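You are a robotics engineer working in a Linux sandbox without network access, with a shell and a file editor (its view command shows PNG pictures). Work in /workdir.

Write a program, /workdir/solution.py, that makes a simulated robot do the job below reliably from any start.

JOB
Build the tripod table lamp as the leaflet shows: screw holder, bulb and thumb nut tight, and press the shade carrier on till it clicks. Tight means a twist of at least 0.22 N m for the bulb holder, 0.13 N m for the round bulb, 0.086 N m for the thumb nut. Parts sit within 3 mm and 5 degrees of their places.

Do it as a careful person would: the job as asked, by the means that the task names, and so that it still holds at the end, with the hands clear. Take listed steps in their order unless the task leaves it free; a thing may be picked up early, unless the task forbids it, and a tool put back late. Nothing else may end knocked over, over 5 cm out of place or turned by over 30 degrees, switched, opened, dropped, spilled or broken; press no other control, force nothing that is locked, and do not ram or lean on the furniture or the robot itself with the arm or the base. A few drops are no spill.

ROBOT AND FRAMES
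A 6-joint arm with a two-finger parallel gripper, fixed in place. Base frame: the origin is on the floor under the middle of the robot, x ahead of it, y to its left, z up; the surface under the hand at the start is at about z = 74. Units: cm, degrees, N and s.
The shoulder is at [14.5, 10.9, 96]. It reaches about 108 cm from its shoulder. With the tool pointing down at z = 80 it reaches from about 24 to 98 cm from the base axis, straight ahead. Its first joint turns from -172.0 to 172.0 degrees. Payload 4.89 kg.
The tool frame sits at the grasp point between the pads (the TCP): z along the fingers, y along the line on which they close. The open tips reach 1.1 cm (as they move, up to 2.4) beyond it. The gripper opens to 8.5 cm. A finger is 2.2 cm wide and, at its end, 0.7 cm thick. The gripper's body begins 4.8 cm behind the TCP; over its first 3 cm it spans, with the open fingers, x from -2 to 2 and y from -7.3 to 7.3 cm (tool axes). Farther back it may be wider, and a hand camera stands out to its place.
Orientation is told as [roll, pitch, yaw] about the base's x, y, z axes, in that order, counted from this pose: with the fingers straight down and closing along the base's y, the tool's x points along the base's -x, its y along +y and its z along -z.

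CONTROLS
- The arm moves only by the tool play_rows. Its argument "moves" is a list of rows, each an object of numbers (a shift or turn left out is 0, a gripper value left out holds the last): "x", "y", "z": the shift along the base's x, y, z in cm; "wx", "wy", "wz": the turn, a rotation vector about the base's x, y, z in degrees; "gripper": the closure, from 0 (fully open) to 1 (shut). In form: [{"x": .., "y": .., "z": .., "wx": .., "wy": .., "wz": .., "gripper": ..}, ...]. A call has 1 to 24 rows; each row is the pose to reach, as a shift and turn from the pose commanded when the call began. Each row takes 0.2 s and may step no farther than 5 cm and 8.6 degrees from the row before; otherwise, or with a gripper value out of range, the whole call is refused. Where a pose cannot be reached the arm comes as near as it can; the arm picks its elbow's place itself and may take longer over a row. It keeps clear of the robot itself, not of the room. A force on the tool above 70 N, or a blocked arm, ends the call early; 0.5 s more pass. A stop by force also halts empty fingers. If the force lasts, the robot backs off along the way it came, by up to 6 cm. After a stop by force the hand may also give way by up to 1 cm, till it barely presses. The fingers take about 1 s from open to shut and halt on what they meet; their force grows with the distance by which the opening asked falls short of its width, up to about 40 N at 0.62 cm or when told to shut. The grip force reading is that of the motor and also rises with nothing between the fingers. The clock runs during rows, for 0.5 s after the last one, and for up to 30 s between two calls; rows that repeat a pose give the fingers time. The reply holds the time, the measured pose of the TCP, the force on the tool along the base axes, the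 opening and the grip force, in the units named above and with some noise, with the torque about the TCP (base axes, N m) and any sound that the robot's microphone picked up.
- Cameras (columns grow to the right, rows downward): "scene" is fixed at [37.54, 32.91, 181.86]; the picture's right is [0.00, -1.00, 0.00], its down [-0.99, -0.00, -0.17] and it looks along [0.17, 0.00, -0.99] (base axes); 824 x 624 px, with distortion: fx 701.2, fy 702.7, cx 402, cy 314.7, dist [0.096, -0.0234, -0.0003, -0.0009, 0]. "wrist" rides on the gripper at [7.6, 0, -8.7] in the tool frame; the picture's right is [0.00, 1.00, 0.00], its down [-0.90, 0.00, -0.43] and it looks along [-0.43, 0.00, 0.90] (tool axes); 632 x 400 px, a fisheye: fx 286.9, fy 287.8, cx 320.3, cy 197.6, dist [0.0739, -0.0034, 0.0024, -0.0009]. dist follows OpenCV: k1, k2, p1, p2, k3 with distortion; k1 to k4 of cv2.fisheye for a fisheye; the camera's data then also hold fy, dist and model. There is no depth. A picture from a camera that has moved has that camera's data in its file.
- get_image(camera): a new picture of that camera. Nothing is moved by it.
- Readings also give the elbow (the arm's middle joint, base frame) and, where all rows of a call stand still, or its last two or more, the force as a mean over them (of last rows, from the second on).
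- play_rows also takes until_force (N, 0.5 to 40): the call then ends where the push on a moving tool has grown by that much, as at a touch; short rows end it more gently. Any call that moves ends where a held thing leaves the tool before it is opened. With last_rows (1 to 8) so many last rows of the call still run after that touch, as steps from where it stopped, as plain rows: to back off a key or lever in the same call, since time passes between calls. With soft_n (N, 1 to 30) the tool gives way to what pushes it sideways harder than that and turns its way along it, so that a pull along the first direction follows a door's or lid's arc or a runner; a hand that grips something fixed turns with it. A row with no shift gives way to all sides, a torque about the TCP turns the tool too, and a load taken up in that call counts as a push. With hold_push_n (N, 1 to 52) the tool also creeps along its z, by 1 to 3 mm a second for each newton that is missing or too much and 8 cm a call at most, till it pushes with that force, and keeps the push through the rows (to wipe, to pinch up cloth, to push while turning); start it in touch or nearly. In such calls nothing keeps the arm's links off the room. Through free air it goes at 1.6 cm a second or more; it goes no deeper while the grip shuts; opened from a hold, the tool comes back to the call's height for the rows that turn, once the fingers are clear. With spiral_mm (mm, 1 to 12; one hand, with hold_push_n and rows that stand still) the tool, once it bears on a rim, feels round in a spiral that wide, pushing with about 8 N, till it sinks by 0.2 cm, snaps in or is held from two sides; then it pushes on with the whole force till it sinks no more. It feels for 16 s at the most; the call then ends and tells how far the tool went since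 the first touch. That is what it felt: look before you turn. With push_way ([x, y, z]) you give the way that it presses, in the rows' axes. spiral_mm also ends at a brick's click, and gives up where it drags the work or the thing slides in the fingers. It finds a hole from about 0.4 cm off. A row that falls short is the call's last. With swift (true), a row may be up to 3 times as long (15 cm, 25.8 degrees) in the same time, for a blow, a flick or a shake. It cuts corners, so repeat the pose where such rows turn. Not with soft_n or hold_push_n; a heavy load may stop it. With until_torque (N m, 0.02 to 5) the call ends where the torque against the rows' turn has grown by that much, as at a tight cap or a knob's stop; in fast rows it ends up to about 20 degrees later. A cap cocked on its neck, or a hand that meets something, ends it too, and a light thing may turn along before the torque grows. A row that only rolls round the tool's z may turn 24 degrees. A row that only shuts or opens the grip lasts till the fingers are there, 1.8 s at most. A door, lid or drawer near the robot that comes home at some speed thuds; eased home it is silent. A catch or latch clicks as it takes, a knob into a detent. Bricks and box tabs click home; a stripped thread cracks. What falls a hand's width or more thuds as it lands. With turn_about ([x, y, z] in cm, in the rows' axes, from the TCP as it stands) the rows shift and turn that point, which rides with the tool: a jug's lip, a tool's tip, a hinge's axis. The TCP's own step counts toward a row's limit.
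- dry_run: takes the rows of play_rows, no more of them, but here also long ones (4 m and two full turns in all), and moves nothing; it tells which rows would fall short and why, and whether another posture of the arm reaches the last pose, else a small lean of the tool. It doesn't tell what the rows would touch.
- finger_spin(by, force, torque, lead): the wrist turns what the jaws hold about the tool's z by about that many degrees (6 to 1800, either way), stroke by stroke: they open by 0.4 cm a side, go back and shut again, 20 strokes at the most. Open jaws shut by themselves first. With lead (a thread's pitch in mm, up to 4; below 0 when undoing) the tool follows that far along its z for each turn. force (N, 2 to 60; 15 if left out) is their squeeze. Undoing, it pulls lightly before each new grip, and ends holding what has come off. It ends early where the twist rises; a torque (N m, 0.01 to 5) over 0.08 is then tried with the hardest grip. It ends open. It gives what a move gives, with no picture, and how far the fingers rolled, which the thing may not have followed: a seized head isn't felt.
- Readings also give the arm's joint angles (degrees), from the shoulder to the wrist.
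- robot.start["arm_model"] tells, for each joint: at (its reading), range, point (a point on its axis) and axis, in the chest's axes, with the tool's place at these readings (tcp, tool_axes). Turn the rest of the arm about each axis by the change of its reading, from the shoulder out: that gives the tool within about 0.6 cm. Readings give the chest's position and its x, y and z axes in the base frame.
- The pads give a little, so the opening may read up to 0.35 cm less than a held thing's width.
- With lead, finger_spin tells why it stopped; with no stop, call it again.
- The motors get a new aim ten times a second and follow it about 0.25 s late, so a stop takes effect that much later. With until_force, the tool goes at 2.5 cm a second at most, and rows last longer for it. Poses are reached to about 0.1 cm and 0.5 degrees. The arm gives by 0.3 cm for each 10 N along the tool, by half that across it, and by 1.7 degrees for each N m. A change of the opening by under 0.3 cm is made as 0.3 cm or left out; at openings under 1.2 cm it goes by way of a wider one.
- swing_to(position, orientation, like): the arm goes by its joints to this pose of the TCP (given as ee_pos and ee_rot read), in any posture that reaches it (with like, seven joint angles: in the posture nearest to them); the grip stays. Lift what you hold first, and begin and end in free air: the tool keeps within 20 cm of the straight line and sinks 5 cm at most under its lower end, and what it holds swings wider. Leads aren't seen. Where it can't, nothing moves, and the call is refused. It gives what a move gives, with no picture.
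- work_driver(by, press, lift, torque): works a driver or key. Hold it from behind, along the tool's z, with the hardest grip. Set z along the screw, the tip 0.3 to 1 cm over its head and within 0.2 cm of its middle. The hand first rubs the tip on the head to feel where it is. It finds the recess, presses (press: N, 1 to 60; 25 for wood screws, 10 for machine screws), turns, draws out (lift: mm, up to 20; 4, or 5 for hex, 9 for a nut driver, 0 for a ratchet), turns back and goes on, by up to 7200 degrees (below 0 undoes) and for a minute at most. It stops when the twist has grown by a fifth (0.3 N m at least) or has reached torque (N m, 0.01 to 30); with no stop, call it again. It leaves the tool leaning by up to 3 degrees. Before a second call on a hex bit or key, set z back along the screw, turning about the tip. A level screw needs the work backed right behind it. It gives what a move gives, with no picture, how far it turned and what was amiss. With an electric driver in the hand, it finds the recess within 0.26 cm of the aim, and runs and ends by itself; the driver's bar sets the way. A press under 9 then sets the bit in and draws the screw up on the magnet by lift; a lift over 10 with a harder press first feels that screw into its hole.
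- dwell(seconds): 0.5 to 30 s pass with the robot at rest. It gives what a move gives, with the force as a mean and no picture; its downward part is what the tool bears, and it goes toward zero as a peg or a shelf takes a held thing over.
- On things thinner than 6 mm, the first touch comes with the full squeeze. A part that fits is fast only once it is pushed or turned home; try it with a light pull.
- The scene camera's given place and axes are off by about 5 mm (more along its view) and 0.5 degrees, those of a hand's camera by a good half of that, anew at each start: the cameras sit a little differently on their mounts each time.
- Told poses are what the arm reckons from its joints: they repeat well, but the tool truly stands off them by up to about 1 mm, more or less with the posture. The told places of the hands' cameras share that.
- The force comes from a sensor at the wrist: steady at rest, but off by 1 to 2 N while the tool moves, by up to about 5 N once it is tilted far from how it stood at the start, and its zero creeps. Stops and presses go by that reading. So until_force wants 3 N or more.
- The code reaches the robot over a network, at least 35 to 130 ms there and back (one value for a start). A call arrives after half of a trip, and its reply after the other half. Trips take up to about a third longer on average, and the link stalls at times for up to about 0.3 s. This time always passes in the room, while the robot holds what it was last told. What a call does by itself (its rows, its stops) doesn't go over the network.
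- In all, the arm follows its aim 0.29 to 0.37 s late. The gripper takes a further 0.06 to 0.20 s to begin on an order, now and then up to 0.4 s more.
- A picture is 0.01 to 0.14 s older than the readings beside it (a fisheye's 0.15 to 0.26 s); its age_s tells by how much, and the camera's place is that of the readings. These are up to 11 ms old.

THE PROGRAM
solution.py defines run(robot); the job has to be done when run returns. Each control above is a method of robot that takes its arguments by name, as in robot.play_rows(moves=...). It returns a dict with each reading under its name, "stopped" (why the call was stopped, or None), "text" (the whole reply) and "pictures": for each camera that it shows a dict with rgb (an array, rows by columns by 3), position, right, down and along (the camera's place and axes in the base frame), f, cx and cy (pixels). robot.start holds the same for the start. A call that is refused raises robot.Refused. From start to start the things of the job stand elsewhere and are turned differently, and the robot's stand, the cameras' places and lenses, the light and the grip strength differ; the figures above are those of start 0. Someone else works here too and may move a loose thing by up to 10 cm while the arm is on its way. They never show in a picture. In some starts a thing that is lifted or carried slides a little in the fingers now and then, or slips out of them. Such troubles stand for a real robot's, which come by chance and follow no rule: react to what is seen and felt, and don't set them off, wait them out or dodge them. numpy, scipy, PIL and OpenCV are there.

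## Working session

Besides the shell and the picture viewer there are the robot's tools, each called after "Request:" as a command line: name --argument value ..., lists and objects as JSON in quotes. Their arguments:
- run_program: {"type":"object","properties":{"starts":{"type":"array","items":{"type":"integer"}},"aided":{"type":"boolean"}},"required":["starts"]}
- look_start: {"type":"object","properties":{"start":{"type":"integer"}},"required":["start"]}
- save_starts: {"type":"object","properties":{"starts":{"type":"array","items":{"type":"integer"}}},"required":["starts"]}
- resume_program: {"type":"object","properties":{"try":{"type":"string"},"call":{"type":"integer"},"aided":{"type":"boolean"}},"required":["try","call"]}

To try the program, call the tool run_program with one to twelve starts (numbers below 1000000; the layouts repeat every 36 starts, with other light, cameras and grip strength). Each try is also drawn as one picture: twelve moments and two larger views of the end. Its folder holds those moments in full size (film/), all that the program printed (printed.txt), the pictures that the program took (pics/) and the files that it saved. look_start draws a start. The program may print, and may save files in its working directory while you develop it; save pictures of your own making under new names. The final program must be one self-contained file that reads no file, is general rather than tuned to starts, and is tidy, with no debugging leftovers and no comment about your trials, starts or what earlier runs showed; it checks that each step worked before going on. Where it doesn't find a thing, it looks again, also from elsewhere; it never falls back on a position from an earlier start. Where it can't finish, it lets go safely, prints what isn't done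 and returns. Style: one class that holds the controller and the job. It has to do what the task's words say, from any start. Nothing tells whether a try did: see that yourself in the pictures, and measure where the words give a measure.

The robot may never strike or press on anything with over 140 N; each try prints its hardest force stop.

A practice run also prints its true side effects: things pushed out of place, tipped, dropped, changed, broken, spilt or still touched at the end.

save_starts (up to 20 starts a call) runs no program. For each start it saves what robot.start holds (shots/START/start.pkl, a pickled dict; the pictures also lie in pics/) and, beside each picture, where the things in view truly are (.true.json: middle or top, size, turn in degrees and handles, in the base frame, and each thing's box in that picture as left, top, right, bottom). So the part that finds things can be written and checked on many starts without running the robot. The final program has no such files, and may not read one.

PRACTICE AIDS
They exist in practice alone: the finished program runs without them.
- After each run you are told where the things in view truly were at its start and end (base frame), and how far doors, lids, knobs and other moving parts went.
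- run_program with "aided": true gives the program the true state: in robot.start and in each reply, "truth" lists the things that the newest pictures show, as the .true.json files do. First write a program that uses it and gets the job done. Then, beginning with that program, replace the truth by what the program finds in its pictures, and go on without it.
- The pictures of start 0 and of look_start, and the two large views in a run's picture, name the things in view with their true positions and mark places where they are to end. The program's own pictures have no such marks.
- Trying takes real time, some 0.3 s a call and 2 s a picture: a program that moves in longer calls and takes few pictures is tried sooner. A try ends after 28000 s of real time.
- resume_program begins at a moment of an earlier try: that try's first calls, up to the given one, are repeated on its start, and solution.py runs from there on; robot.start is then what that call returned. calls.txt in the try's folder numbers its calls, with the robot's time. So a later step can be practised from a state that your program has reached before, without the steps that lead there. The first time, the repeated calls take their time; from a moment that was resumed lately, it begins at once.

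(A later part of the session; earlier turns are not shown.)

```bash
cd /workdir && sed -n 1,470p src/f_job.py
```

```text
# ---------------------------------------------------------------- the controller and the job

TABLE_LEVEL = 74.0
KIT = {"foot": 1, "shade": 1, "leg": 3, "hub": 1, "holder": 1, "stand": 1, "bulb": 1, "carrier": 1, "nut": 1}
STACK = ("hub", "holder", "bulb", "carrier", "shade", "nut")
ROW_KEYS = ("x", "y", "z", "wx", "wy", "wz")
BARE, SCANT, AMPLE = 0.15, 0.35, 1.5


class LampBuilder:
    """Drives the arm and builds the lamp. A step that fails raises RuntimeError and is tried again."""

    def __init__(self, robot):
        self.robot = robot
        self.arm = arm_layout(robot.start)
        self.level = TABLE_LEVEL
        self.mount, self.calibrated, self.colour = frame(), False, None
        self.field = self.table = None
        self.things, self.built, self.barred = [], [], []
        self.held = self.hold = self.doubted = None
        self.surveys = 0
        self.read(robot.start)

    # ------------------------------------------------------------ moving

    def read(self, reply):
        self.reply = reply
        self.tool = frame(Rotation.from_euler("xyz", reply["ee_rot"], degrees=True).as_matrix() @ TOOL_DOWN, reply["ee_pos"])
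        self.joints = np.delete(reply["joint angles"], 2)
        self.gap = reply["finger_gap"]
        if self.held and self.held["kind"] == "foot":
            self.shift_lamp(self.tool @ inverse(self.hold["pose"]))
        elif self.held:
            self.held["pose"] = self.tool @ inverse(self.hold["pose"])

    def check_hold(self):
        if self.held and (self.gap < self.hold["empty"] or "left the tool" in (self.reply["stopped"] or "")):
            kind, self.held = self.held["kind"], None
            raise RuntimeError(f"the {kind} slipped out of the fingers")

    def follow(self, poses, **options):
        """Plays tool poses in turn. Returns False if a touch that was asked for ended the move."""
        for first in range(0, len(poses), 23):
            batch = poses[first:first + 23]
            rows = [dict(zip(ROW_KEYS, map(float, difference(self.tool, pose)))) for pose in batch]
            self.read(self.robot.play_rows(moves=rows + rows[-1:], **options))
            self.check_hold()
            if self.reply["stopped"] and options:
                return False
            if self.reply["stopped"] or not alike(self.tool, batch[-1], 1.2, 4):
                raise RuntimeError(f"a move ended short ({self.reply['stopped'] or 'out of reach'})")
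        return True

    def line(self, goal, step=2.0, **options):
        return self.follow(straight(self.tool, goal, step), **options)

    def settle(self, goal):
        """Goes to a near pose and corrects what is left over."""
        for _ in range(3):
            self.line(goal, 1.0)
            if alike(self.tool, goal, 0.04, 0.35):
                break

    def set_gap(self, gap):
        self.read(self.robot.play_rows(moves=[dict(gripper=float(np.clip(1 - gap / 8.5, 0, 1)))] * 2))

    def pause(self):
        self.read(self.robot.dwell(seconds=0.5))
        self.check_hold()

    def go(self, goal):
        path = self.route(goal)
        if path is None:
            raise RuntimeError("no free way for the arm")
        self.follow(path)

    # ------------------------------------------------------------ planning

    def all(self, kind):
        return [thing for thing in self.things if thing["kind"] == kind]

    def one(self, kind):
        """A part of this kind, a loose one if there is any."""
        found = sorted(self.all(kind), key=lambda thing: (self.is_built(thing), thing is not self.held))
        if not found:
            raise RuntimeError(f"the {kind} wasn't found")
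        return found[0]

    def is_built(self, thing):
        return any(thing is other for other in self.built)

    def others(self, *left_out):
        return [thing for thing in self.things if not any(thing is other for other in left_out)]

    def clearance(self, spheres, things):
        """Least distance of spheres from the room's obstacles and from these parts."""
        points, radii = spheres[:, :3], spheres[:, 3]
        least = 3.0
        if self.field is not None:
            cells = (points - [*AREA[0], self.level]).T
            least = min(least, (ndimage.map_coordinates(self.field, cells, order=1, mode="nearest") - radii).min())
        for thing in things:
            least = min(least, (part_distance(thing, points, radii + least) - radii).min())
        return least

    def room_at(self, joints, gap, things, load=None, floor=0.1):
        """Clearance of the whole arm; below zero also if it comes nearer to the table than `floor`."""
        spheres = None if joints is None else robot_spheres(self.arm, joints, gap, load)
        if spheres is None or (spheres[:, 2] - spheres[:, 3]).min() < self.level + floor:
            return -np.inf
        return self.clearance(spheres, things)

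    def room(self, stations, things, floor=0.1):
        """Least clearance over tool poses, each with its opening."""
        joints = [arm_joints(self.arm, tool) for tool, _ in stations]
        least = -np.inf if any(q is None for q in joints) else np.inf
        for q, (_, gap) in zip(joints, stations):
            if least > 0:
                least = min(least, self.room_at(q, gap, things, floor=floor))
        return least

    def load(self):
        return placed_spheres(part(self.held["kind"], inverse(self.hold["pose"]))) if self.held else None

    def waypoints(self, goal):
        """Poses by which a move may go: over and behind its two ends, and high over the table between them."""
        for end in (self.tool, goal):
            outward = heading(bearing(end[:3, 3] - self.arm["base"]))
            aside = np.cross(Z, outward)
            yield from (backed(end, 7), shifted(end, 5 * Z))
            for height, shift in itertools.product((12, 21.5, 28, 35, 42), (0 * Z, -9 * outward, -18 * outward, 7 * outward,
                                                                           10 * aside, -10 * aside)):
                if self.level + height > end[2, 3] - 6:
                    yield shifted(end, shift + Z * max(self.level + height - end[2, 3], 0))
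        first, last = (bearing(end[:3, 3] - self.arm["base"]) for end in (self.tool, goal))
        for azimuth, radius, height in itertools.product(np.linspace(first, last, 3), (40, 52, 66), (34, 45)):
            yield self.lookout(azimuth, radius, 0, height)

    def route(self, goal):
        """Tool poses that lead to a goal over everything in the way, or None."""
        things, load = self.others(self.held), self.load()
        nodes = [self.joints] + [arm_joints(self.arm, pose) for pose in (goal, *self.waypoints(goal))]
        if nodes[1] is None:
            return None
        nodes = np.array([q for q in nodes if q is not None])
        spots = np.array([arm_chain(self.arm, q)[0][:3, 3] for q in nodes])

        @remembered
        def room(q):
            return max(self.room_at(q, self.gap, things, load, -0.4), -3)

        def surcharge(a, b):
            """Nothing for ample room all the way, much for scant room; near a tight end less is asked."""
            charge = 0
            for q in joint_steps(nodes[a], nodes[b])[::-1]:
                ranges = np.linalg.norm(spots[:2] - arm_chain(self.arm, q)[0][:3, 3], axis=1)
                ends = np.array([room(nodes[0]), room(nodes[1])])
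                if room(q) < min(0.5, *(ends - 0.2 + (0.04 + np.clip(-0.15 * ends, 0, 0.25)) * ranges)):
                    return np.inf
                charge = max(charge, 100 * (min(AMPLE, *(ends + 0.12 * ranges)) - room(q)))
            return charge

        lengths = joint_distance(nodes, nodes[:, None]) + 12
        high = spots[:, 2] > self.level + (11 if self.held else 21)
        lengths[(cdist(spots[:, :2], spots[:, :2]) > 11) & ~np.outer(high, high)] = np.inf
        path = cheapest_path(lengths, surcharge)
        if path is None:
            return None
        steps = [q for a, b in zip(path, path[1:]) for q in joint_steps(nodes[a], nodes[b])]
        return thinned(self.tool, [arm_chain(self.arm, q)[0] for q in steps[:-1]] + [goal])

    def pick_room(self, thing, hold, things, floor=0.1):
        tool = thing["pose"] @ hold["pose"]
        if any(alike(tool, barred, 0.8, 14) for barred in self.barred):
            return -np.inf
        room = self.room([(tool, hold["opening"]), (tool, hold["width"]), (backed(tool, 3), hold["opening"]),
                          (backed(tool, 6), hold["opening"]), (shifted(tool, 4 * Z), hold["width"])], things, floor)
        for gap in (hold["opening"], hold["width"] + 0.7) if room > 0 else ():
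            hand = hand_spheres(round(gap, 1))
            if (shape_distance(SHAPES[thing["kind"]], apply(hold["pose"], hand[:, :3])) - hand[:, 3]).min() < 0.05:
                return -np.inf
        return room

    def plan(self, thing, holds, goals=(), lift=0, things=None, least=SCANT):
        """The best pair of a hold and one of the goals, as (hold, goal's index), or None."""
        things = [other for other in (self.things if things is None else things) if other is not thing]

        @remembered
        def strain(tool):
            joints = arm_joints(self.arm, tool)
            return np.inf if joints is None else (joints[5] / 250) ** 2 + max(30 - joints[2], 0) / 30

        @remembered
        def pick_room(i):
            return AMPLE if thing is self.held else self.pick_room(thing, holds[i], things)

        @remembered
        def place_room(tool, width):
            return self.room([(tool, width + 0.8), (shifted(tool, lift * Z), width), (backed(tool, 3), width + 0.8),
                              (backed(tool, 7), width + 0.8)], things)

        options = []
        for i, hold in enumerate(holds):
            cost = hold["cost"] + strain(thing["pose"] @ hold["pose"])
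            if cost < np.inf:
                options += [(cost + strain(goal @ hold["pose"]), i, j) for j, goal in enumerate(goals)] or [(cost, i, None)]
        best, choice = -np.inf, None
        for cost, i, j in sorted(options, key=lambda option: option[0]):
            if 2 * AMPLE - cost <= best:
                break
            room = min(AMPLE, pick_room(i))
            if room > least and room + AMPLE - cost > best:
                there = AMPLE if j is None else min(AMPLE, place_room(goals[j] @ holds[i]["pose"], holds[i]["width"]))
                if there > least and room + there - cost > best:
                    best, choice = room + there - cost, (holds[i], j)
        return choice

    # ------------------------------------------------------------ looking

    def look(self):
        self.pause()
        view = make_view(self.robot.get_image(camera="wrist")["pictures"]["wrist"], self.tool, self.gap)
        aim(view, self.mount, 0.1 if self.calibrated else 0.8)
        if self.colour is not None:
            develop(view, self.colour)
        return view

    def lookout(self, azimuth, radius, roll, height=36):
        """A tool pose from which the camera overlooks the table."""
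        return frame(leaning(azimuth, 6, roll), self.arm["base"] * [1, 1, 0] + heading(azimuth) * radius + Z * (self.level + height))

    def tour(self, poses):
        """Pictures from those of the poses that the arm can safely reach."""
        views = []
        for pose in poses:
            clear = self.room_at(arm_joints(self.arm, pose), self.gap, self.others(self.held), self.load()) > AMPLE
            path = self.route(pose) if clear else None
            if path:
                self.follow(path)
                if not self.held and self.gap < 8 and self.room_at(self.joints, 8.5, self.things) > AMPLE:
                    self.set_gap(8.5)
                views.append(self.look())
                if self.held:
                    blot(views[-1], views[-1]["mask"], placed_spheres(self.held))
        return views

    def chart(self, views):
        heights, self.table = obstacle_heights(views, self.others(self.held), self.level, self.arm["base"])
        self.field = distance_field(heights)

    def survey(self):
        """Looks over the table from near the robot and from farther out, finds the parts and charts the rest."""
        shift = (0, 6, -5, 3)[self.surveys % 4]
        self.surveys += 1
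        views = self.tour([self.lookout(azimuth - abs(shift), 46, 4 * shift) for azimuth in (70, 45, 20, -5)])
        if self.colour is None and views:
            self.colour = table_colour(views, self.level)
            for view in views:
                develop(view, self.colour)
            self.chart(views)
        views += self.tour([self.lookout(azimuth + shift, 62 + shift, 80 * (-1) ** i, 34 + 4 * bool(self.built))
                            for i, azimuth in enumerate(range(-10, 101, 12))])
        if len(views) < 3:
            raise RuntimeError("too few places to look from")
        if not self.calibrated:
            self.find_camera(views)
            self.chart(views)
            views += self.calibrate(views)
        self.find_parts(views)
        self.chart(views)

    def find_camera(self, views):
        """A first correction of the camera's mount from how the foot shows; finds the tall parts with it."""
        results = []
        for foot in proposals("foot", colour_slices(views, self.level), self.level, 4):
            for view in views:
                aim(view, self.mount, 0.8)
            near = best_views(foot, views, 10)
            if len(near) > 2:
                face_sockets(foot, near)
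                change = adjust([foot], near, *resting_slack(foot), (1.5, 1.2, 0.8, 0.5, 0.3, 0.2), (), MOUNT_SLACK)
                results.append((score([foot], near), change, foot))
        merit, change, foot = max(results, key=lambda result: result[0], default=(0, None, None))
        if merit < SEEN:
            raise RuntimeError("the foot wasn't found")
        self.mount = self.mount @ change
        for view in views:
            aim(view, self.mount, 0.4)
        self.things = [foot] + detect("shade", 1, views, colour_slices(views, self.level), self.level, [foot])

    def calibrate(self, views):
        """Corrects the camera's mount from close views of the foot, and returns those."""
        foot = self.one("foot")
        spot, azimuth = foot["pose"][:3, 3] + 4 * Z, bearing(foot["pose"][:3, 3] - self.arm["base"])
        close = []
        for roll, tilt, side in ((-100, 15, 0), (-60, 30, -35), (0, 25, 0), (0, -8, 0), (60, 30, 35), (100, 15, 0), (155, 50, 0)):
            rot = leaning(azimuth + side, tilt, roll)
            poses = [frame(rot, spot - rot @ (CAMERA_PLACE + unit([-0.25, 0, 0.97]) * far)) for far in (22, 26, 30, 35)]
            close += self.tour([pose for pose in poses if self.room([(pose, self.gap)], self.things) > 2.5][:1])
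        change = adjust([foot], close + best_views(foot, views, 6), *resting_slack(foot, level=0.06),
                        (0.6, 0.4, 0.3, 0.2, 0.15, 0.12), self.things, MOUNT_SLACK)
        shares = [agreement(foot, view, self.things) for view in close]
        if len(close) < 3 or any(share < SEEN and count > 30 for share, count in shares):
            raise RuntimeError("the foot isn't where it was seen")
        self.mount, self.calibrated = self.mount @ change, True
        for view in views + close:
            aim(view, self.mount)
        return close

    def find_parts(self, views):
        """Checks the known parts against new views and searches for those that are missing."""
        loose = [thing for thing in self.others(self.held, *self.built) if thing["kind"] != "foot"]
        slices = functools.lru_cache(maxsize=None)(lambda: colour_slices(views, self.level))
        for foot in self.all("foot"):
            if not self.refit(foot, best_views(foot, views, 5)):
                found = detect("foot", 1, views, slices(), self.level, [])
                if not found:
                    raise RuntimeError("the foot wasn't found again")
                change = wrap(bearing(found[0]["pose"][:3, 0]) - bearing(foot["pose"][:3, 0]), 120)
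                self.shift_lamp(frame(turn(Z, change) @ foot["pose"][:3, :3], found[0]["pose"][:3, 3]))
        gone = [thing for thing in loose if not self.rests(thing) or not self.refit(thing, best_views(thing, views, 5))]
        self.things = self.others(*gone)
        for kind, count in KIT.items():
            missing = count - sum(thing is not self.doubted for thing in self.all(kind))
            if missing:
                self.things += detect(kind, missing, views, slices(), self.level, self.others(self.held))
            if len(self.all(kind)) > count:
                self.things = self.others(self.doubted)
                self.built = [thing for thing in self.built if thing is not self.doubted]
        self.doubted = None

    def rests(self, thing):
        return (placed_spheres(thing)[:, 2].min() - self.level) < 1.0

    def shift_lamp(self, pose):
        """Gives the foot a new pose, and all that is built on it too."""
        foot = self.one("foot")
        for thing in self.built:
            thing["pose"] = pose @ inverse(foot["pose"]) @ thing["pose"]
        foot["pose"] = pose

    def refit(self, thing, views, freedom=None):
        """Measures anew where a thing is, the foot with all that is on it; False if the views don't show it there."""
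        group = [thing] + self.built * (thing["kind"] == "foot")
        before = [member["pose"] for member in group]
        about, slack = freedom or resting_slack(thing, 0.5, 0.08 * (thing["kind"] == "foot"))
        adjust(group, views, about, slack, (0.5, 0.35, 0.25, 0.15, 0.12), self.things)
        if any(score(members, views, self.things) > SEEN for members in ([thing], group)):
            return True
        for member, pose in zip(group, before):
            member["pose"] = pose
        return False

    def measure_hold(self, view):
        """Measures how the held part sits in the fingers, also if it has slid there."""
        thing, others = self.held, self.others(self.held)
        pads = self.tool @ frame(pos=Z * (finger_reach(self.gap) - 0.8))
        lean, trials = 1.0 if thing["kind"] in ("leg", "bulb", "carrier") else 0.15, []
        for x, z, tilt in [(0, 0, 0), *itertools.product((0, -0.5, 0.5), (0, 0.5), (0, -8, 8))]:
            trial = part(thing["kind"], pads @ twist((x, 0, z, 0, tilt, 0)) @ inverse(pads) @ thing["pose"])
            slack = (0.4, 0.05, 0.3, 0.5, 6, 0.5) if trials else (0.1, 0.05, 0.04, lean / 2, lean, 0.4)
            adjust([trial], [view], pads, slack, (0.35, 0.25, 0.15, 0.12), others)
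            trials.append((agreement(trial, view, others)[0] + 0.1 * (not trials), trial["pose"]))
            if trials[0][0] > 0.75:
                break
        merit, pose = max(trials, key=lambda trial: trial[0])
        if merit > SEEN:
            thing["pose"], self.hold["pose"] = pose, inverse(pose) @ self.tool

    def measure_tip(self, view, rise):
        """Measures the hold once more, now that a touch has shown the part's lower end to be higher by `rise`."""
        thing = self.held
        sight = tip(thing) - view["pose"][:3, 3]
        beyond = rise - np.clip(rise, -0.06, 0.06)
        thing["pose"] = shifted(thing["pose"], sight * [1, 1, 0] * beyond / sight[2] + rise * Z)
        lean = 1.0 if thing["kind"] in ("leg", "bulb") else 0.15
        adjust([thing], [view], frame(turn(Z, bearing(self.tool[:3, 1]) - 90), tip(thing)),
               (0.08, 0.06, 0.02, lean / 2, 3 * lean, lean), (0.25, 0.15, 0.12), self.others(thing))
        self.hold["pose"] = inverse(thing["pose"]) @ self.tool

    # ------------------------------------------------------------ handling

    def approach(self, thing, hold):
        """Looks at a part from close by and brings the open fingers round it."""
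        if abs(self.gap - hold["opening"]) > 0.3:
            self.set_gap(hold["opening"])
        self.go(backed(thing["pose"] @ hold["pose"], 6))
        if not self.refit(thing, [self.look()]):
            raise RuntimeError(f"the {thing['kind']} isn't where it was")
        tool = thing["pose"] @ hold["pose"]
        if self.pick_room(thing, hold, self.others(thing, *self.built * (thing["kind"] == "foot")), -0.05) < 0.1:
            raise RuntimeError(f"the {thing['kind']} doesn't lie as it seemed")
        self.line(backed(tool, 3))
        if not self.line(tool, 0.4, until_force=6):
            self.barred.append(tool)
            self.line(backed(tool, 6))
            raise RuntimeError(f"the fingers met something on the way to the {thing['kind']}")
        self.settle(tool)

    def grip(self, kind, width):
        """Shuts the fingers, gently on the bulb, and checks that the part is between them."""
        self.set_gap(width - 0.55 if kind == "bulb" else 0)
        if not -0.4 < self.gap - width < 0.3:
            self.let_go(width + 1.5)
            raise RuntimeError(f"the fingers missed the {kind}")

    def pick(self, thing, hold, lift=4.0):
        self.approach(thing, hold)
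        self.grip(thing["kind"], hold["width"])
        offset = (inverse(self.tool) @ thing["pose"] @ hold["pose"])[:3, 3] * [1, 0, 1]
        empty = self.gap - 0.25 if thing["kind"] == "bulb" else self.gap / 2
        self.held, self.hold = thing, dict(hold, pose=hold["pose"] @ frame(pos=-offset), empty=empty, rest=thing["pose"])
        self.line(shifted(self.tool, lift * Z), 1.0)

    def let_go(self, gap, back=6.0):
        self.held = None
        self.set_gap(gap)
        self.line(backed(self.tool, back), 1.0)

    def set_down(self, goal):
        """Puts the held part on the table."""
        thing = self.held
        self.go(shifted(goal @ self.hold["pose"], 4 * Z))
        self.measure_hold(self.look())
        tool = goal @ self.hold["pose"]
        self.line(shifted(tool, 0.8 * Z), 1.0)
        self.line(shifted(tool, -0.4 * Z), 0.15, until_force=4)
        self.let_go(self.hold["width"] + 1.2)
        thing["pose"] = goal
        if not self.refit(thing, [self.look()]):
            raise RuntimeError(f"the {thing['kind']} didn't stay where it was put")

    def spots(self, start, radius, things, reach=(40, 78)):
        """Places on the table with so much free room round them, nearest to `start` first."""
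        cells = grid(1.0, self.level + 1)[::2, ::2][ndimage.distance_transform_edt(self.table)[::2, ::2] > radius]
        ranges = np.linalg.norm((cells - self.arm["base"])[:, :2], axis=1)
        cells = cells[(ranges > reach[0]) & (ranges < reach[1])].astype(float)
        for thing in things:
            cells = cells[distances_to(thing, cells) > radius + 0.5]
        return cells[np.argsort(np.linalg.norm((cells - start)[:, :2], axis=1))] * [1, 1, 0] + Z * start[2]

    def next_goals(self, thing):
        """Where a part's final hold has to take it, as far as that is settled: a lying bulb goes into its stand."""
        if thing["kind"] == "bulb" and lies(thing):
            return [self.one("stand")["pose"] @ pose for pose in seat_poses("bulb", STAND_SEAT)], STAND_SEAT.looks[0]
        return (), 0

    def relay(self, thing):
        """Moves a part to a place from where it can be taken with a final hold."""
        rest = self.hold["rest"] if thing is self.held else thing["pose"]
        others = self.others(thing)
        holds = [self.hold] if thing is self.held else [
            hold for hold in grasps(thing, False) if self.pick_room(thing, hold, others) > BARE]
        middle, radius = centre(part(thing["kind"], rest)), max(part_box(thing["kind"])[1][:2 + lies(part("", rest))])
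        spots = [middle, *self.spots(middle, radius + 2.5, others)[::2][:150]]
        options = sorted((np.linalg.norm(spot - middle) / 12 + abs(yaw) / 90, i, yaw)
                         for i, spot in enumerate(spots) for yaw in (0, 25, -25, 55, -55, 90, -90, 135, -135, 180))
        for _, i, yaw in options if holds else ():
            moved_part = part(thing["kind"], frame(turn(Z, yaw), spots[i]) @ shifted(rest, -middle))
            if self.clearance(placed_spheres(moved_part), others) > 1.0 and self.plan(
                    moved_part, grasps(moved_part, True), *self.next_goals(moved_part), others, 0.9):
                choice = self.plan(thing, holds, [moved_part["pose"]], 4, least=BARE)
                if choice:
                    if thing is not self.held:
                        self.pick(thing, choice[0])
                    return self.set_down(moved_part["pose"])
        raise RuntimeError(f"the {thing['kind']} can't be reached")

    def make_ready(self, thing):
        """Sees to it that a part can be taken with a final hold."""
```

```bash
cd /workdir && sed -n '471,$p' src/f_job.py
```

```text
        if thing is self.held:
            return
        if not self.plan(thing, grasps(thing, True), *self.next_goals(thing)):
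            self.relay(thing)
        if thing["kind"] == "bulb" and lies(thing):
            self.release(thing, self.insert(thing, STAND_SEAT))

    def seat_plan(self, thing, seat, things):
        """The hold and the pose on its base for a part among these things, or None."""
        foot, base = (next((t["pose"] for t in things if t["kind"] == kind), None) for kind in ("foot", seat.base))
        if base is None:
            raise RuntimeError(f"the {seat.base} wasn't found")
        taken = [apply(inverse(self.one("foot")["pose"]), leg["pose"][:3, 3]) for leg in self.built]
        poses = seat_poses(thing["kind"], seat, bearing(foot[:3, 0]) - bearing(base[:3, 0]), taken)
        holds = [self.hold] if thing is self.held else grasps(thing, True)
        choice = self.plan(thing, holds, [base @ pose for pose in poses], seat.looks[0], things)
        return choice and (choice[0], poses[choice[1]])

    def insert(self, thing, seat):
        """Takes a part and sets it into or onto its base; returns its place there. The fingers still hold it."""
        choice = self.seat_plan(thing, seat, self.things)
        if not choice:
            if thing is self.held:
                self.relay(thing)
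            raise RuntimeError(f"there is no room to fit the {thing['kind']}")
        base, (hold, pose) = self.one(seat.base), choice
        if thing is not self.held:
            self.pick(thing, hold)

        def over(lift, shift=0):
            return shifted(base["pose"] @ pose @ self.hold["pose"], lift * Z + shift)

        def height():
            return self.tool[2, 3] - over(0)[2, 3]

        leg = thing["kind"] == "leg"
        across = unit((base["pose"][:3, :3] @ pose[:3, 3] if leg else over(0)[:3, 1]) * [1, 1, 0])
        self.go(over(seat.looks[0], seat.beside * across))
        for lift in seat.looks:
            self.line(over(lift, seat.beside * across), 0.25, until_force=5)
            self.measure_hold(self.measure_base(base))
            self.settle(over(lift, seat.beside * across))
        if seat.beside:
            self.sink(height() - seat.entry + 1.2)
            rim = self.tool[2, 3]
            self.line(shifted(self.tool, 0.5 * Z))
            view = self.measure_base(base)
            self.measure_tip(view, over(seat.entry)[2, 3] - rim)
        for along, aside in PROBES:
            self.settle(over(height(), (0.08 if leg else 0.11) * (along * np.cross(across, Z) + aside * across)))
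            self.sink(height() + 0.7)
            if 0.15 < height() < seat.entry - 0.15:
                self.sink(height() + 0.7, 9)
            if height() < min(0.45, seat.entry / 2):
                return base["pose"] @ pose
            self.line(shifted(self.tool, (max(seat.entry - height(), 0) + 0.3) * Z), 0.3)
        self.line(shifted(self.tool, (seat.looks[0] - height()) * Z), 0.5)
        raise RuntimeError(f"the {thing['kind']} doesn't go on")

    def sink(self, depth, force=4):
        """Lowers the hand slowly till what it holds bears."""
        self.line(shifted(self.tool, -depth * Z), 0.08, until_force=force)

    def measure_base(self, base):
        """Takes a picture, which it returns, and measures in it where the part is that takes the next one."""
        view, root = self.look(), base if base["kind"] == "stand" else self.one("foot")
        steady = (root["pose"], (0.3, 0.3, 0.08, 0, 0, 2)) if base is not root else None
        if not self.refit(root, [view], steady):
            raise RuntimeError(f"the {base['kind']} isn't where it was")
        if base["kind"] == "carrier":
            self.refit(base, [view], (base["pose"], (0.03, 0.03, 0, 0.6, 0.6, 3)))
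        if base["kind"] == "shade":
            self.refit(base, [view], (base["pose"] @ frame(pos=Z * BOSS_TOP), (0.15, 0.15, 0, 0.7, 0.7, 3)))
        return view

    def release(self, thing, place):
        """Opens the fingers, backs off and checks that the part has stayed in its place."""
        self.let_go(self.hold["width"] + (0.8 if thing["kind"] == "leg" else 1.5))
        thing["pose"] = place
        seen = self.refit(thing, [self.look()], (frame(pos=centre(thing)), (0.15, 0.15, 0.05, 1, 1, 2)))
        thing["pose"] = place
        if not seen:
            self.doubted = thing
            raise RuntimeError(f"the {thing['kind']} doesn't show in its place")

    # ------------------------------------------------------------ the lamp's place

    def lamp_at(self, pose):
        """Copies of the foot and all that is built on it, with the foot at this pose."""
        foot = self.one("foot")
        return [part(thing["kind"], pose @ inverse(foot["pose"]) @ thing["pose"]) for thing in [foot] + self.built]

    def move_foot(self, suits, yaws):
        """Sees to it that the foot stands at a pose that `suits` accepts."""
        foot = self.one("foot")
        for _ in range(3):
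            if suits(foot["pose"]):
                return
            self.carry_foot(*self.foot_move(suits, yaws))
        raise RuntimeError("the foot doesn't come to stand right")

    def foot_move(self, suits, yaws):
        """The least move of the foot to a pose that suits, also if it turns out a little off: hold, pose and lift."""
        foot = self.one("foot")
        start, loose = foot["pose"], self.others(foot, *self.built)
        options = []
        for spot in [start[:3, 3], *self.spots(start[:3, 3], 10.5, loose, (48, 80))]:
            way = spot - start[:3, 3]
            sweep = np.vstack([placed_spheres(foot) + np.r_[step, 0] for step in np.linspace(0 * Z, way, 12)[1:]])
            lift = 1.3 if not way.any() or self.clearance(sweep[sweep[:, 2] < self.level + 2], loose) > 0 else 7.5
            if lift < 2 or self.clearance(sweep + [0, 0, 7, 0], loose) > 0.5:
                cost = np.linalg.norm(way) / 8 + 3 * (lift > 2)
                options += [(cost + abs(yaw) / 120, lift, frame(turn(Z, yaw) @ start[:3, :3], spot)) for yaw in yaws]
        for _, lift, pose in sorted(options, key=lambda option: option[0]):
            if all(suits(pose @ frame(turn(Z, off))) for off in (0, 6, -6)):
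                holds = [hold for hold in grasps(foot, True) if self.in_reach(
                    straight(shifted(start @ hold["pose"], lift * Z), shifted(pose @ hold["pose"], lift * Z), 3))]
                choice = self.plan(foot, holds, [pose], lift, loose)
                if choice:
                    return choice[0], pose, lift
        raise RuntimeError("there is no good place for the lamp")

    def in_reach(self, poses):
        """Whether the arm can pass through these poses without a jump."""
        joints = [arm_joints(self.arm, pose) for pose in poses]
        return all(q is not None for q in joints) and abs(np.diff(joints, axis=0)).max(initial=0) < 30

    def carry_foot(self, hold, pose, lift):
        """Lifts the foot by its rod, just clear of what is in the way, and sets it down at a pose."""
        foot = self.one("foot")
        try:
            self.pick(foot, hold, lift)
            self.line(shifted(pose @ self.hold["pose"], lift * Z), 1.5)
            self.line(pose @ self.hold["pose"], 0.5)
        finally:
            if self.held is foot:
                self.line(shifted(self.tool, Z * (pose[2, 3] - foot["pose"][2, 3])), 0.5)
                self.let_go(hold["opening"])
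        self.shift_lamp(frame(turn(Z, bearing(foot["pose"][:3, 0])), [*foot["pose"][:2, 3], pose[2, 3]]))
        if not self.refit(foot, [self.look()]):
            raise RuntimeError("the foot isn't where it was put")

    def site_suits(self, pose):
        """Whether all remaining parts can be fetched and fitted with the foot at this pose."""
        spot = pose[:3, 3]
        if not 50 < np.linalg.norm((spot - self.arm["base"])[:2]) < 77:
            return False
        if self.clearance(np.array([[*(spot + Z * height), 10.5] for height in (20, 27, 34)]), []) < AMPLE:
            return False
        things, stages = self.others(self.one("foot"), *self.built) + self.lamp_at(pose), []
        for thing in map(self.one, STACK):
            if not self.is_built(thing):
                seat = SEATS[thing["kind"]]
                stages.append((thing, seat, things))
                base = next(other["pose"] for other in things if other["kind"] == seat.base)
                fitted = part(thing["kind"], base @ seat_poses(thing["kind"], seat)[0] @ frame(pos=-seat.travel * Z))
                things = [fitted if other is thing else other for other in things]
        return all(self.seat_plan(*stage) for stage in reversed(stages))

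    # ------------------------------------------------------------ the steps

    def fit_leg(self, number):
        if len(self.built) >= number:
            return
        legs = [leg for leg in self.all("leg") if not self.is_built(leg)]
        if not legs:
            raise RuntimeError("a leg wasn't found")
        leg = max(legs, key=lambda leg: (leg is self.held, bool(self.plan(leg, grasps(leg, True)))))
        self.make_ready(leg)
        if leg is not self.held:
            loose = self.others(self.one("foot"), *self.built)
            self.move_foot(lambda pose: self.seat_plan(leg, SEATS["leg"], loose + self.lamp_at(pose)),
                           [0, *(sign * yaw for yaw in range(20, 180, 20) for sign in (1, -1))])
        place = self.insert(leg, SEATS["leg"])
        self.built.append(leg)
        self.release(leg, place)

    def choose_site(self):
        for kind in STACK:
            self.make_ready(self.one(kind))
        self.move_foot(self.site_suits, [0])

    def fit(self, kind):
        thing = self.one(kind)
        if not self.is_built(thing):
            self.make_ready(thing)
            place = self.insert(thing, SEATS[kind])
            self.built.append(thing)
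            if kind in THREADS:
                self.centre_on(thing, place)
            else:
                self.release(thing, place)
        elif kind in THREADS:
            choice = self.plan(thing, grasps(thing, True))
            if not choice:
                raise RuntimeError(f"there is no room to turn the {kind}")
            self.approach(thing, choice[0])
        if kind in THREADS:
            self.screw(thing)
        elif kind == "carrier":
            self.press(thing)

    def centre_on(self, thing, place):
        """Loosens the grip on a part that has just been set on, and puts the tool on that part's axis."""
        width, low = ROUND_GRIPS[thing["kind"]]
        tool = frame(leaning(bearing(-self.tool[:3, 0]), 0), thing["pose"][:3, 3] + Z * (low + finger_reach(width)))
        self.held, thing["pose"] = None, place
        self.set_gap(width + 1.0)
        self.settle(tool)

    def screw(self, thing):
        """Spins a part down its thread, then tightens it to its twist."""
        kind = thing["kind"]
        pitch, seat = THREADS[kind][0], SEATS[kind]
        try:
            for _ in range(8):
                self.read(self.robot.finger_spin(by=1800, lead=pitch, torque=0.07, force=15))
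                thing["turned"] = thing.get("turned", 0) + self.reply.get("fingers rolled", 0)
                stop = self.reply["stopped"]
                if stop and "twist" not in stop:
                    self.doubted = thing
                    raise RuntimeError(f"the {kind} doesn't screw on ({stop})")
                if stop and thing["turned"] / 360 * pitch / 10 > 0.8 * seat.travel:
                    break
            else:
                raise RuntimeError(f"the {kind} doesn't screw home")
            thing["pose"] = self.one(seat.base)["pose"] @ frame(pos=Z * (seat.height - seat.travel))
            self.tighten(kind)
        finally:
            self.let_go(ROUND_GRIPS[kind][0] + 1.5)

    def twist_felt(self, readings):
        twists = []
        for _ in range(readings):
            self.pause()
            twists.append(self.reply["ft_torque"][2])
        return np.mean(twists)

    def tighten(self, kind):
        """Turns a part in small steps till it bears its twist."""
        width, (_, tight, push) = ROUND_GRIPS[kind][0], THREADS[kind]
        axis = frame(leaning(bearing(-self.tool[:3, 0]) + self.joints[5] + 60, 0), self.tool[:3, 3])
        for _ in range(4):
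            self.set_gap(width + 1.0)
            self.settle(axis)
            idle = self.twist_felt(5)
            self.grip(kind, width)
            self.line(shifted(self.tool, -push * Z))
            while self.joints[5] < 60:
                felt = self.reply["ft_torque"][2] - idle
                if felt > tight and self.twist_felt(4) - idle > tight:
                    return
                self.line(self.tool @ frame(turn(Z, 2.5 if felt > 0.6 * tight and kind != "nut" else 5)))
        raise RuntimeError(f"the {kind} doesn't get tight")

    def press(self, carrier):
        """Presses on the carrier's saddle with both finger tips till it clicks."""
        self.set_gap(1.0)
        holds = [grasp(leaning(azimuth, 0), Z * (SADDLE_TOP + 0.3), 1.0) for azimuth in (0, 90, 180, 270)]
        choice = self.plan(carrier, holds)
        if not choice:
            raise RuntimeError("there is no room to press the carrier")
        tool = frame(turn(Z, bearing(carrier["pose"][:3, 0])), apply(carrier["pose"], Z * SADDLE_TOP)) @ shifted(choice[0]["pose"], -Z * SADDLE_TOP)
        self.go(backed(tool, 5))
        self.line(tool, 0.5, until_force=5)
        idle, clicked = self.reply["wrist_force"][2], False
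        while not clicked and self.reply["wrist_force"][2] - idle < 40 and self.tool[2, 3] > tool[2, 3] - 2.5:
            self.line(shifted(self.tool, -0.2 * Z))
            clicked = "snap" in str(self.reply.get("heard"))
        self.line(backed(tool, 5), 1.0)
        if not clicked:
            raise RuntimeError("the carrier doesn't click on")
        height = SEATS["carrier"].height - SEATS["carrier"].travel
        carrier["pose"] = frame(carrier["pose"][:3, :3], apply(self.one("holder")["pose"], height * Z))

    def attempt(self, step):
        """Runs a step; after a failure it looks over the table again and tries anew."""
        for tries in range(7):
            try:
                if tries and step != self.survey:
                    self.survey()
                step()
                return True
            except (RuntimeError, self.robot.Refused) as trouble:
                print(f"Trouble: {trouble}.")
        return False

    def withdraw(self):
        """Puts down what the hand holds and lifts it clear of the table."""
        if self.held:
            self.set_down(self.hold["rest"])
        self.go(self.lookout(bearing(self.tool[:3, 3] - self.arm["base"]), 48, 0, 38))

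    def build(self):
        steps = [("finding the parts", self.survey), *((f"leg {n}", functools.partial(self.fit_leg, n)) for n in (1, 2, 3)),
                 ("placing the foot", self.choose_site), *((kind, functools.partial(self.fit, kind)) for kind in STACK)]
        while steps and self.attempt(steps[0][1]):
            steps.pop(0)
        try:
            self.withdraw()
        except (RuntimeError, self.robot.Refused) as trouble:
            print(f"Trouble: {trouble}.")
        print("Not done: " + ", ".join(name for name, _ in steps) + "." if steps else "The lamp is built.")


def run(robot):
    LampBuilder(robot).build()
```

```bash
cd /workdir && cat tmp/x_dev.py tmp/x4.py tmp/sub.py tmp/lg.sh tmp/sk.py tmp/lib.py tmp/ov.py tmp/show.py; df -h . | tail -1; du -sh runs
```

```text
import pickle, time, traceback, resource
import builtins
LOG=open('log.txt','w')
def print(*a):
    builtins.print(*a,file=LOG,flush=True)
    if str(a[0]).startswith(('Trouble','Not done','The lamp','Traceback','real')): builtins.print(str(a[0])[-300:])
np.set_printoptions(precision=2,suppress=True,linewidth=170)
NAMES={'lamp foot':'foot','lamp leg':'leg','lamp hub':'hub','drum shade':'shade','bulb holder':'holder','round bulb':'bulb','shade carrier':'carrier','thumb nut':'nut','bulb stand':'stand'}
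MID={'foot':8.1,'leg':0,'hub':1,'holder':1.78,'stand':1,'bulb':3.35,'carrier':5.98,'shade':5.29,'nut':1.2}
class Spy:
    def __init__(s,robot,dev): s.r=robot; s.dev=dev; s.start=robot.start; s.Refused=robot.Refused; s.n=0
    def __getattr__(s,k):
        f=getattr(s.r,k)
        def g(**kw):
            s.n+=1; r=f(**kw)
            if k=='get_image': s.dev.pic=r['pictures']['wrist']; s.dev.truth=r.get('truth') or []
            odd={a:(b[:60] if isinstance(b,str) and 'as much as was asked' in b else b) for a,b in r.items() if not a.startswith('stopped in') and a not in('text','t','ee_pos','ee_rot','wrist_force','ft_torque','finger_gap','grip_force','joint angles','elbow',"joints allow a turn about the tool's z of",'chest position','chest axes','pictures','truth','mean force') and b}
            if odd and not (list(odd)==['stopped'] and 'until_force' in kw and 'left' not in odd['stopped']): print(f'      [{s.n}] {k} {odd} gap {r.get("finger_gap")}')
            return r
        return g
class Dev(LampBuilder):
    def __init__(s,robot):
        s.truth=[]; s.shots=[]; s.depth=0; s.t0=time.time(); super().__init__(Spy(robot,s))
    def err(s,t):
        c=[u for u in s.truth if NAMES.get(u['name'])==t['kind']]
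        if not c: return ''
        p=apply(t['pose'],[0,0,MID[t['kind']]]); u=min(c,key=lambda u:np.linalg.norm(p-u['centre']))
        return f"err {p-u['centre']} tilt {angle(t['pose'][:3,2],Z):.1f}/{u['tilt']}"+(" yaw %.1f"%wrap(bearing(t['pose'][:3,0])-u['yaw']+90,120) if t['kind']=='foot' else '')
    def log(s,*a): print('  '*s.depth+f'[{s.robot.n} {s.reply["t"]:.0f}s]',*a)
    def state(s):
        idx=lambda t:[i for i,u in enumerate(s.things) if u is t][0]
        return dict(things=[dict(t) for t in s.things],built=[idx(t) for t in s.built],held=idx(s.held) if s.held else None,hold=dict(s.hold) if s.hold else None,mount=s.mount,colour=s.colour,calibrated=s.calibrated,level=s.level)
    def look(s):
        v=super().look(); p=dict(s.pic); p.update(tool=s.tool,gap=s.gap,truth=s.truth,name=str(len(s.shots)),call=s.robot.n,state=s.state()); s.shots.append(p); v['name']=p['name']; return v
    def chart(s,views):
        super().chart(views); s.charted=(s.field.astype(np.float16),s.table)
    def refit(s,t,views,freedom=None):
        old=t['pose']; ok=super().refit(t,views,freedom); g=[t]+s.built*(t['kind']=='foot')
        s.log('refit',t['kind'],[v['name'] for v in views],'OK' if ok else 'NO','%.2f'%score(g,views,s.things),'moved',difference(old,t['pose']),s.err(t)); return ok
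    def measure_hold(s,view):
        old=s.hold['pose']; a=agreement(s.held,view,s.others(s.held)); super().measure_hold(view)
        s.log('hold',s.held['kind'],view['name'],'%.2f -> %.2f (%d)'%(a[0],*agreement(s.held,view,s.others(s.held))),'in tool',difference(inverse(old),inverse(s.hold['pose'])),s.err(s.held))
    def follow(s,poses,**o):
        try:
            r=super().follow(poses,**o)
            if not r and o.get('until_force') in (5,6): s.log('stop, left',difference(s.tool,poses[-1]),'F',s.reply['wrist_force'],'T',s.reply['ft_torque'],'z %.2f'%s.tool[2,3])
            return r
        except RuntimeError:
            s.log('short, left',difference(s.tool,poses[-1]),'q',s.joints,'F',s.reply['wrist_force'],'T',s.reply['ft_torque'],s.reply['text'][:200]); raise
    def sink(s,depth,force=4):
        a=s.tool; super().sink(depth,force); s.log('sink %.2f of %.2f'%(a[2,3]-s.tool[2,3],depth),'z %.2f'%tip(s.held)[2],'F',s.reply['wrist_force'])
    def measure_tip(s,view,rise):
        old=tip(s.held); a=agreement(s.held,view,s.others(s.held)); super().measure_tip(view,rise)
        s.log('tip rise %.2f'%rise,view['name'],'%.2f -> %.2f (%d)'%(a[0],*agreement(s.held,view,s.others(s.held))),'moved',tip(s.held)-old,s.err(s.held))
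    def twist_felt(s,n):
        m=super().twist_felt(n); s.log('twist %.3f q6 %.0f'%(m,s.joints[5]),'F',s.reply['wrist_force']); return m
    def attempt(s,step):
        if s.skip: s.skip-=1; return True
        s.stepno+=1
        pickle.dump(dict(s.state(),charted=getattr(s,'charted',None),stepno=s.stepno-1),open('ck_%d.pkl'%s.robot.n,'wb')); return super().attempt(step)
    skip=stepno=0
    def restore(s,f):
        S=pickle.load(open(f,'rb')); s.things=S['things']; s.built=[s.things[i] for i in S['built']]; s.held=None if S['held'] is None else s.things[S['held']]
        for k in ('hold','mount','colour','calibrated','level','charted'): setattr(s,k,S[k])
        s.field,s.table=S['charted'][0].astype(float),S['charted'][1]; s.skip=s.stepno=S['stepno']; s.surveys=1
    def centre_on(s,t,place):
        a=s.tool; super().centre_on(t,place); s.log('centre',difference(a,s.tool))
    def pick(s,t,hold,lift=4.0):
        s.log('pick',t['kind'],t['pose'][:3,3].round(),'cost %.2f'%hold['cost'],'q',arm_joints(s.arm,t['pose']@hold['pose']).round()); super().pick(t,hold,lift); s.log('held gap',s.gap,'F',s.reply['wrist_force'])
    def report(s):
        for t in s.things: print('    ',t['kind'],centre(t),s.err(t))
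        print('     mount',difference(frame(),s.mount))
    def save(s):
        pickle.dump(s.shots,open('shots.pkl','wb')); pickle.dump(dict(s.state(),charted=getattr(s,'charted',None),arm=s.arm,tool=s.tool,joints=s.joints,gap=s.gap),open('state.pkl','wb'))
def traced(name):
    def f(s,*a,**k):
        s.log(name,*[x['kind'] if isinstance(x,dict) and 'kind' in x else x for x in a if isinstance(x,(str,float)) or isinstance(x,dict) and 'kind' in x]); s.depth+=1
        try:
            r=getattr(LampBuilder,name)(s,*a,**k)
            if name=='survey': s.report()
            return r
        finally: s.depth-=1
    setattr(Dev,name,f)
for n in 'survey calibrate relay fit_leg choose_site fit screw tighten press carry_foot set_down withdraw insert'.split(): traced(n)
def run(robot):
    d=Dev(robot)
    try: MAIN(d)
    except Exception: print(traceback.format_exc())
    finally: d.save(); print('real %.0f s cpu %.0f s mem %d MB'%(time.time()-d.t0,time.process_time(),resource.getrusage(0).ru_maxrss/1024))
def MAIN(d): d.build()
def MAIN(d):
    d.restore('/workdir/runs/037_start10/ck_97.pkl')
    try: d.fit_leg(2)
    except RuntimeError as e: print('Trouble',e)
    d.look()
def sub(p,a,b):
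    p=p if '/' in p else {'a':'src/a_base.py','b':'src/b_shapes.py','c':'src/c_vision.py','d':'src/d_arm.py','e':'src/e_grasps.py','f':'src/f_job.py','x':'tmp/x_dev.py'}[p]
    s=open(p).read(); assert s.count(a)>=1,(p,a); open(p,'w').write(s.replace(a,b))
def between(p,a,b,new):
    p=p if '/' in p else {'a':'src/a_base.py','b':'src/b_shapes.py','c':'src/c_vision.py','d':'src/d_arm.py','e':'src/e_grasps.py','f':'src/f_job.py','x':'tmp/x_dev.py'}[p]
    s=open(p).read(); i=s.index(a); j=s.index(b,i+1); open(p,'w').write(s[:i]+new+s[j:])
#!/bin/bash
python3 /workdir/tmp/lg.py $1 $2
import re,sys,glob
for d in sorted(glob.glob(f'runs/{sys.argv[1]}_start*')):
    cur=None; out=[]
    for l in open(d+'/log.txt'):
        if 'insert leg' in l or re.search(r'\] (insert|survey|fit)',l):
            if cur and len(cur)>1: print(d[-7:],*cur)
            cur=[] if 'insert leg' in l else None
        m=re.search(r'\] sink .* z (\S+) F (.*)',l)
        if m and cur is not None: cur.append(int(round((76.4-float(m[1]))*100)))
import pickle,glob,sys,time,os
os.chdir('/workdir')
for f in ('a_base','b_shapes','c_vision','d_arm'): exec(compile(open(f'src/{f}.py').read(),f'src/{f}.py','exec'))
sys.path.insert(0,'tmp')
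from mont import mont
NAMES={'lamp foot':'foot','lamp leg':'leg','lamp hub':'hub','drum shade':'shade','bulb holder':'holder','round bulb':'bulb','shade carrier':'carrier','thumb nut':'nut','bulb stand':'stand'}
def load(d):
    S=pickle.load(open(d,'rb')); V=[]
    for s in S:
        v=make_view(s,s['tool'],s['gap']); v['name']=s['name']; v['truth']=s.get('truth'); V.append(v)
    return V
def draw(view,things,others=(),k=1):
    im=cv2.resize(view['rgb'][:,:,::-1].astype(np.uint8),None,fx=k,fy=k,interpolation=cv2.INTER_CUBIC)
    cs,_=cv2.findContours(view['mask'],cv2.RETR_LIST,cv2.CHAIN_APPROX_NONE); cv2.drawContours(im,[(c*k).astype(int) for c in cs],-1,(255,255,0),1)
    for t in things:
        o=outline_in(view,t,others)
        if len(o[0])<5: continue
        P,sl,off,st,_=compare(view,t['pose'],o,.12)
        for p,f,s in zip((project(view,P)+.5)*k-.5,off,st): cv2.circle(im,(int(p[0]*16),int(p[1]*16)),10 if k<3 else 16,(255,0,0) if s<.4 else (0,255,0) if abs(f)<.8 else (0,0,255),-1,cv2.LINE_AA,4)
    cv2.putText(im,str(view.get('name')),(5,25),0,.8,(0,0,255),2)
    return im
def crop(view,t,others=(),size=300):
    P=project(view,placed_spheres(t)[:,:3]); lo,hi=np.clip(P.min(0),0,[632,400]),np.clip(P.max(0),0,[632,400]); c=(lo+hi)/2; r=max(hi-lo)/2+10; k=size/2/r
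    im=cv2.warpAffine(view['rgb'][:,:,::-1].astype(np.uint8),np.array([[k,0,size/2-k*c[0]],[0,k,size/2-k*c[1]]]),(size,size),flags=cv2.INTER_CUBIC)
    o=outline_in(view,t,others)
    if len(o[0])>=5:
        P,sl,off,st,_=compare(view,t['pose'],o,.12)
        for p,f,s in zip((project(view,P)-c)*k+size/2,off,st): cv2.circle(im,(int(p[0]*16),int(p[1]*16)),16,(255,0,0) if s<.4 else (0,255,0) if abs(f)<.8 else (0,0,255),-1,cv2.LINE_AA,4)
    cv2.putText(im,'%s %.2f'%(view.get('name'),agreement(t,view,others)[0]),(3,15),0,.5,(0,0,255),1)
    return im
def err(t,truth):
    c=[np.array(u['centre']) for u in truth if NAMES.get(u['name'])==t['kind']]
    if not c: return np.full(3,np.nan)
    p=apply(t['pose'],[0,0,{'foot':8.1,'leg':0,'hub':1,'holder':1.8,'stand':1,'bulb':3.35,'carrier':6,'shade':5.3,'nut':1.2}[t['kind']]])
    return min((p-x for x in c),key=np.linalg.norm)
# overlay of the state at the NEXT shot (after the fits) : ov.py RUN START idx..
exec(open('tmp/lib.py').read())
S=pickle.load(open(f'runs/{sys.argv[1]}_start{sys.argv[2]}/shots.pkl','rb')); ims=[]
for i in map(int,sys.argv[3:]):
    p=S[i]; st=p['state']; v=make_view(p,p['tool'],p['gap']); v['name']=p['name']; aim(v,st['mount']); develop(v,st['colour'])
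    th=st['things']; foot=[t for t in th if t['kind']=='foot'][0]; g=[foot]+[th[j] for j in st['built']]
    adjust(g,[v],*resting_slack(foot,.5,.08),(.5,.35,.25,.15,.12),th)
    print(i,[(t['kind'],'%.2f/%d'%agreement(t,v,th)) for t in g])
    ims.append(draw(v,th,th,k=float(os.environ.get('K',1.5))))
mont(ims,'tmp/m.png',min(2,len(ims)))
from mont import *
import glob
d=sorted(glob.glob('runs/*/shots.pkl'))[-1] if sys.argv[1]=='-' else glob.glob(f'runs/{sys.argv[1]}*/shots.pkl')[0]
S=pickle.load(open(d,'rb')); print(d,[p['name'] for p in S])
ims=[]
for i in (eval(sys.argv[2]) if len(sys.argv)>2 else range(len(S))):
    p=S[i]; im=p['rgb'][:,:,::-1].copy()
    if im.shape[0]>400: im=cv2.resize(im,(528,400),interpolation=cv2.INTER_AREA)
    cv2.putText(im,p['name'],(5,25),0,0.8,(0,0,255),2); ims.append(im)
mont(ims,'tmp/m.png',min(3,len(ims)))
/dev/vda        252G  5.1G   77G   7% /
3.5G	runs
```

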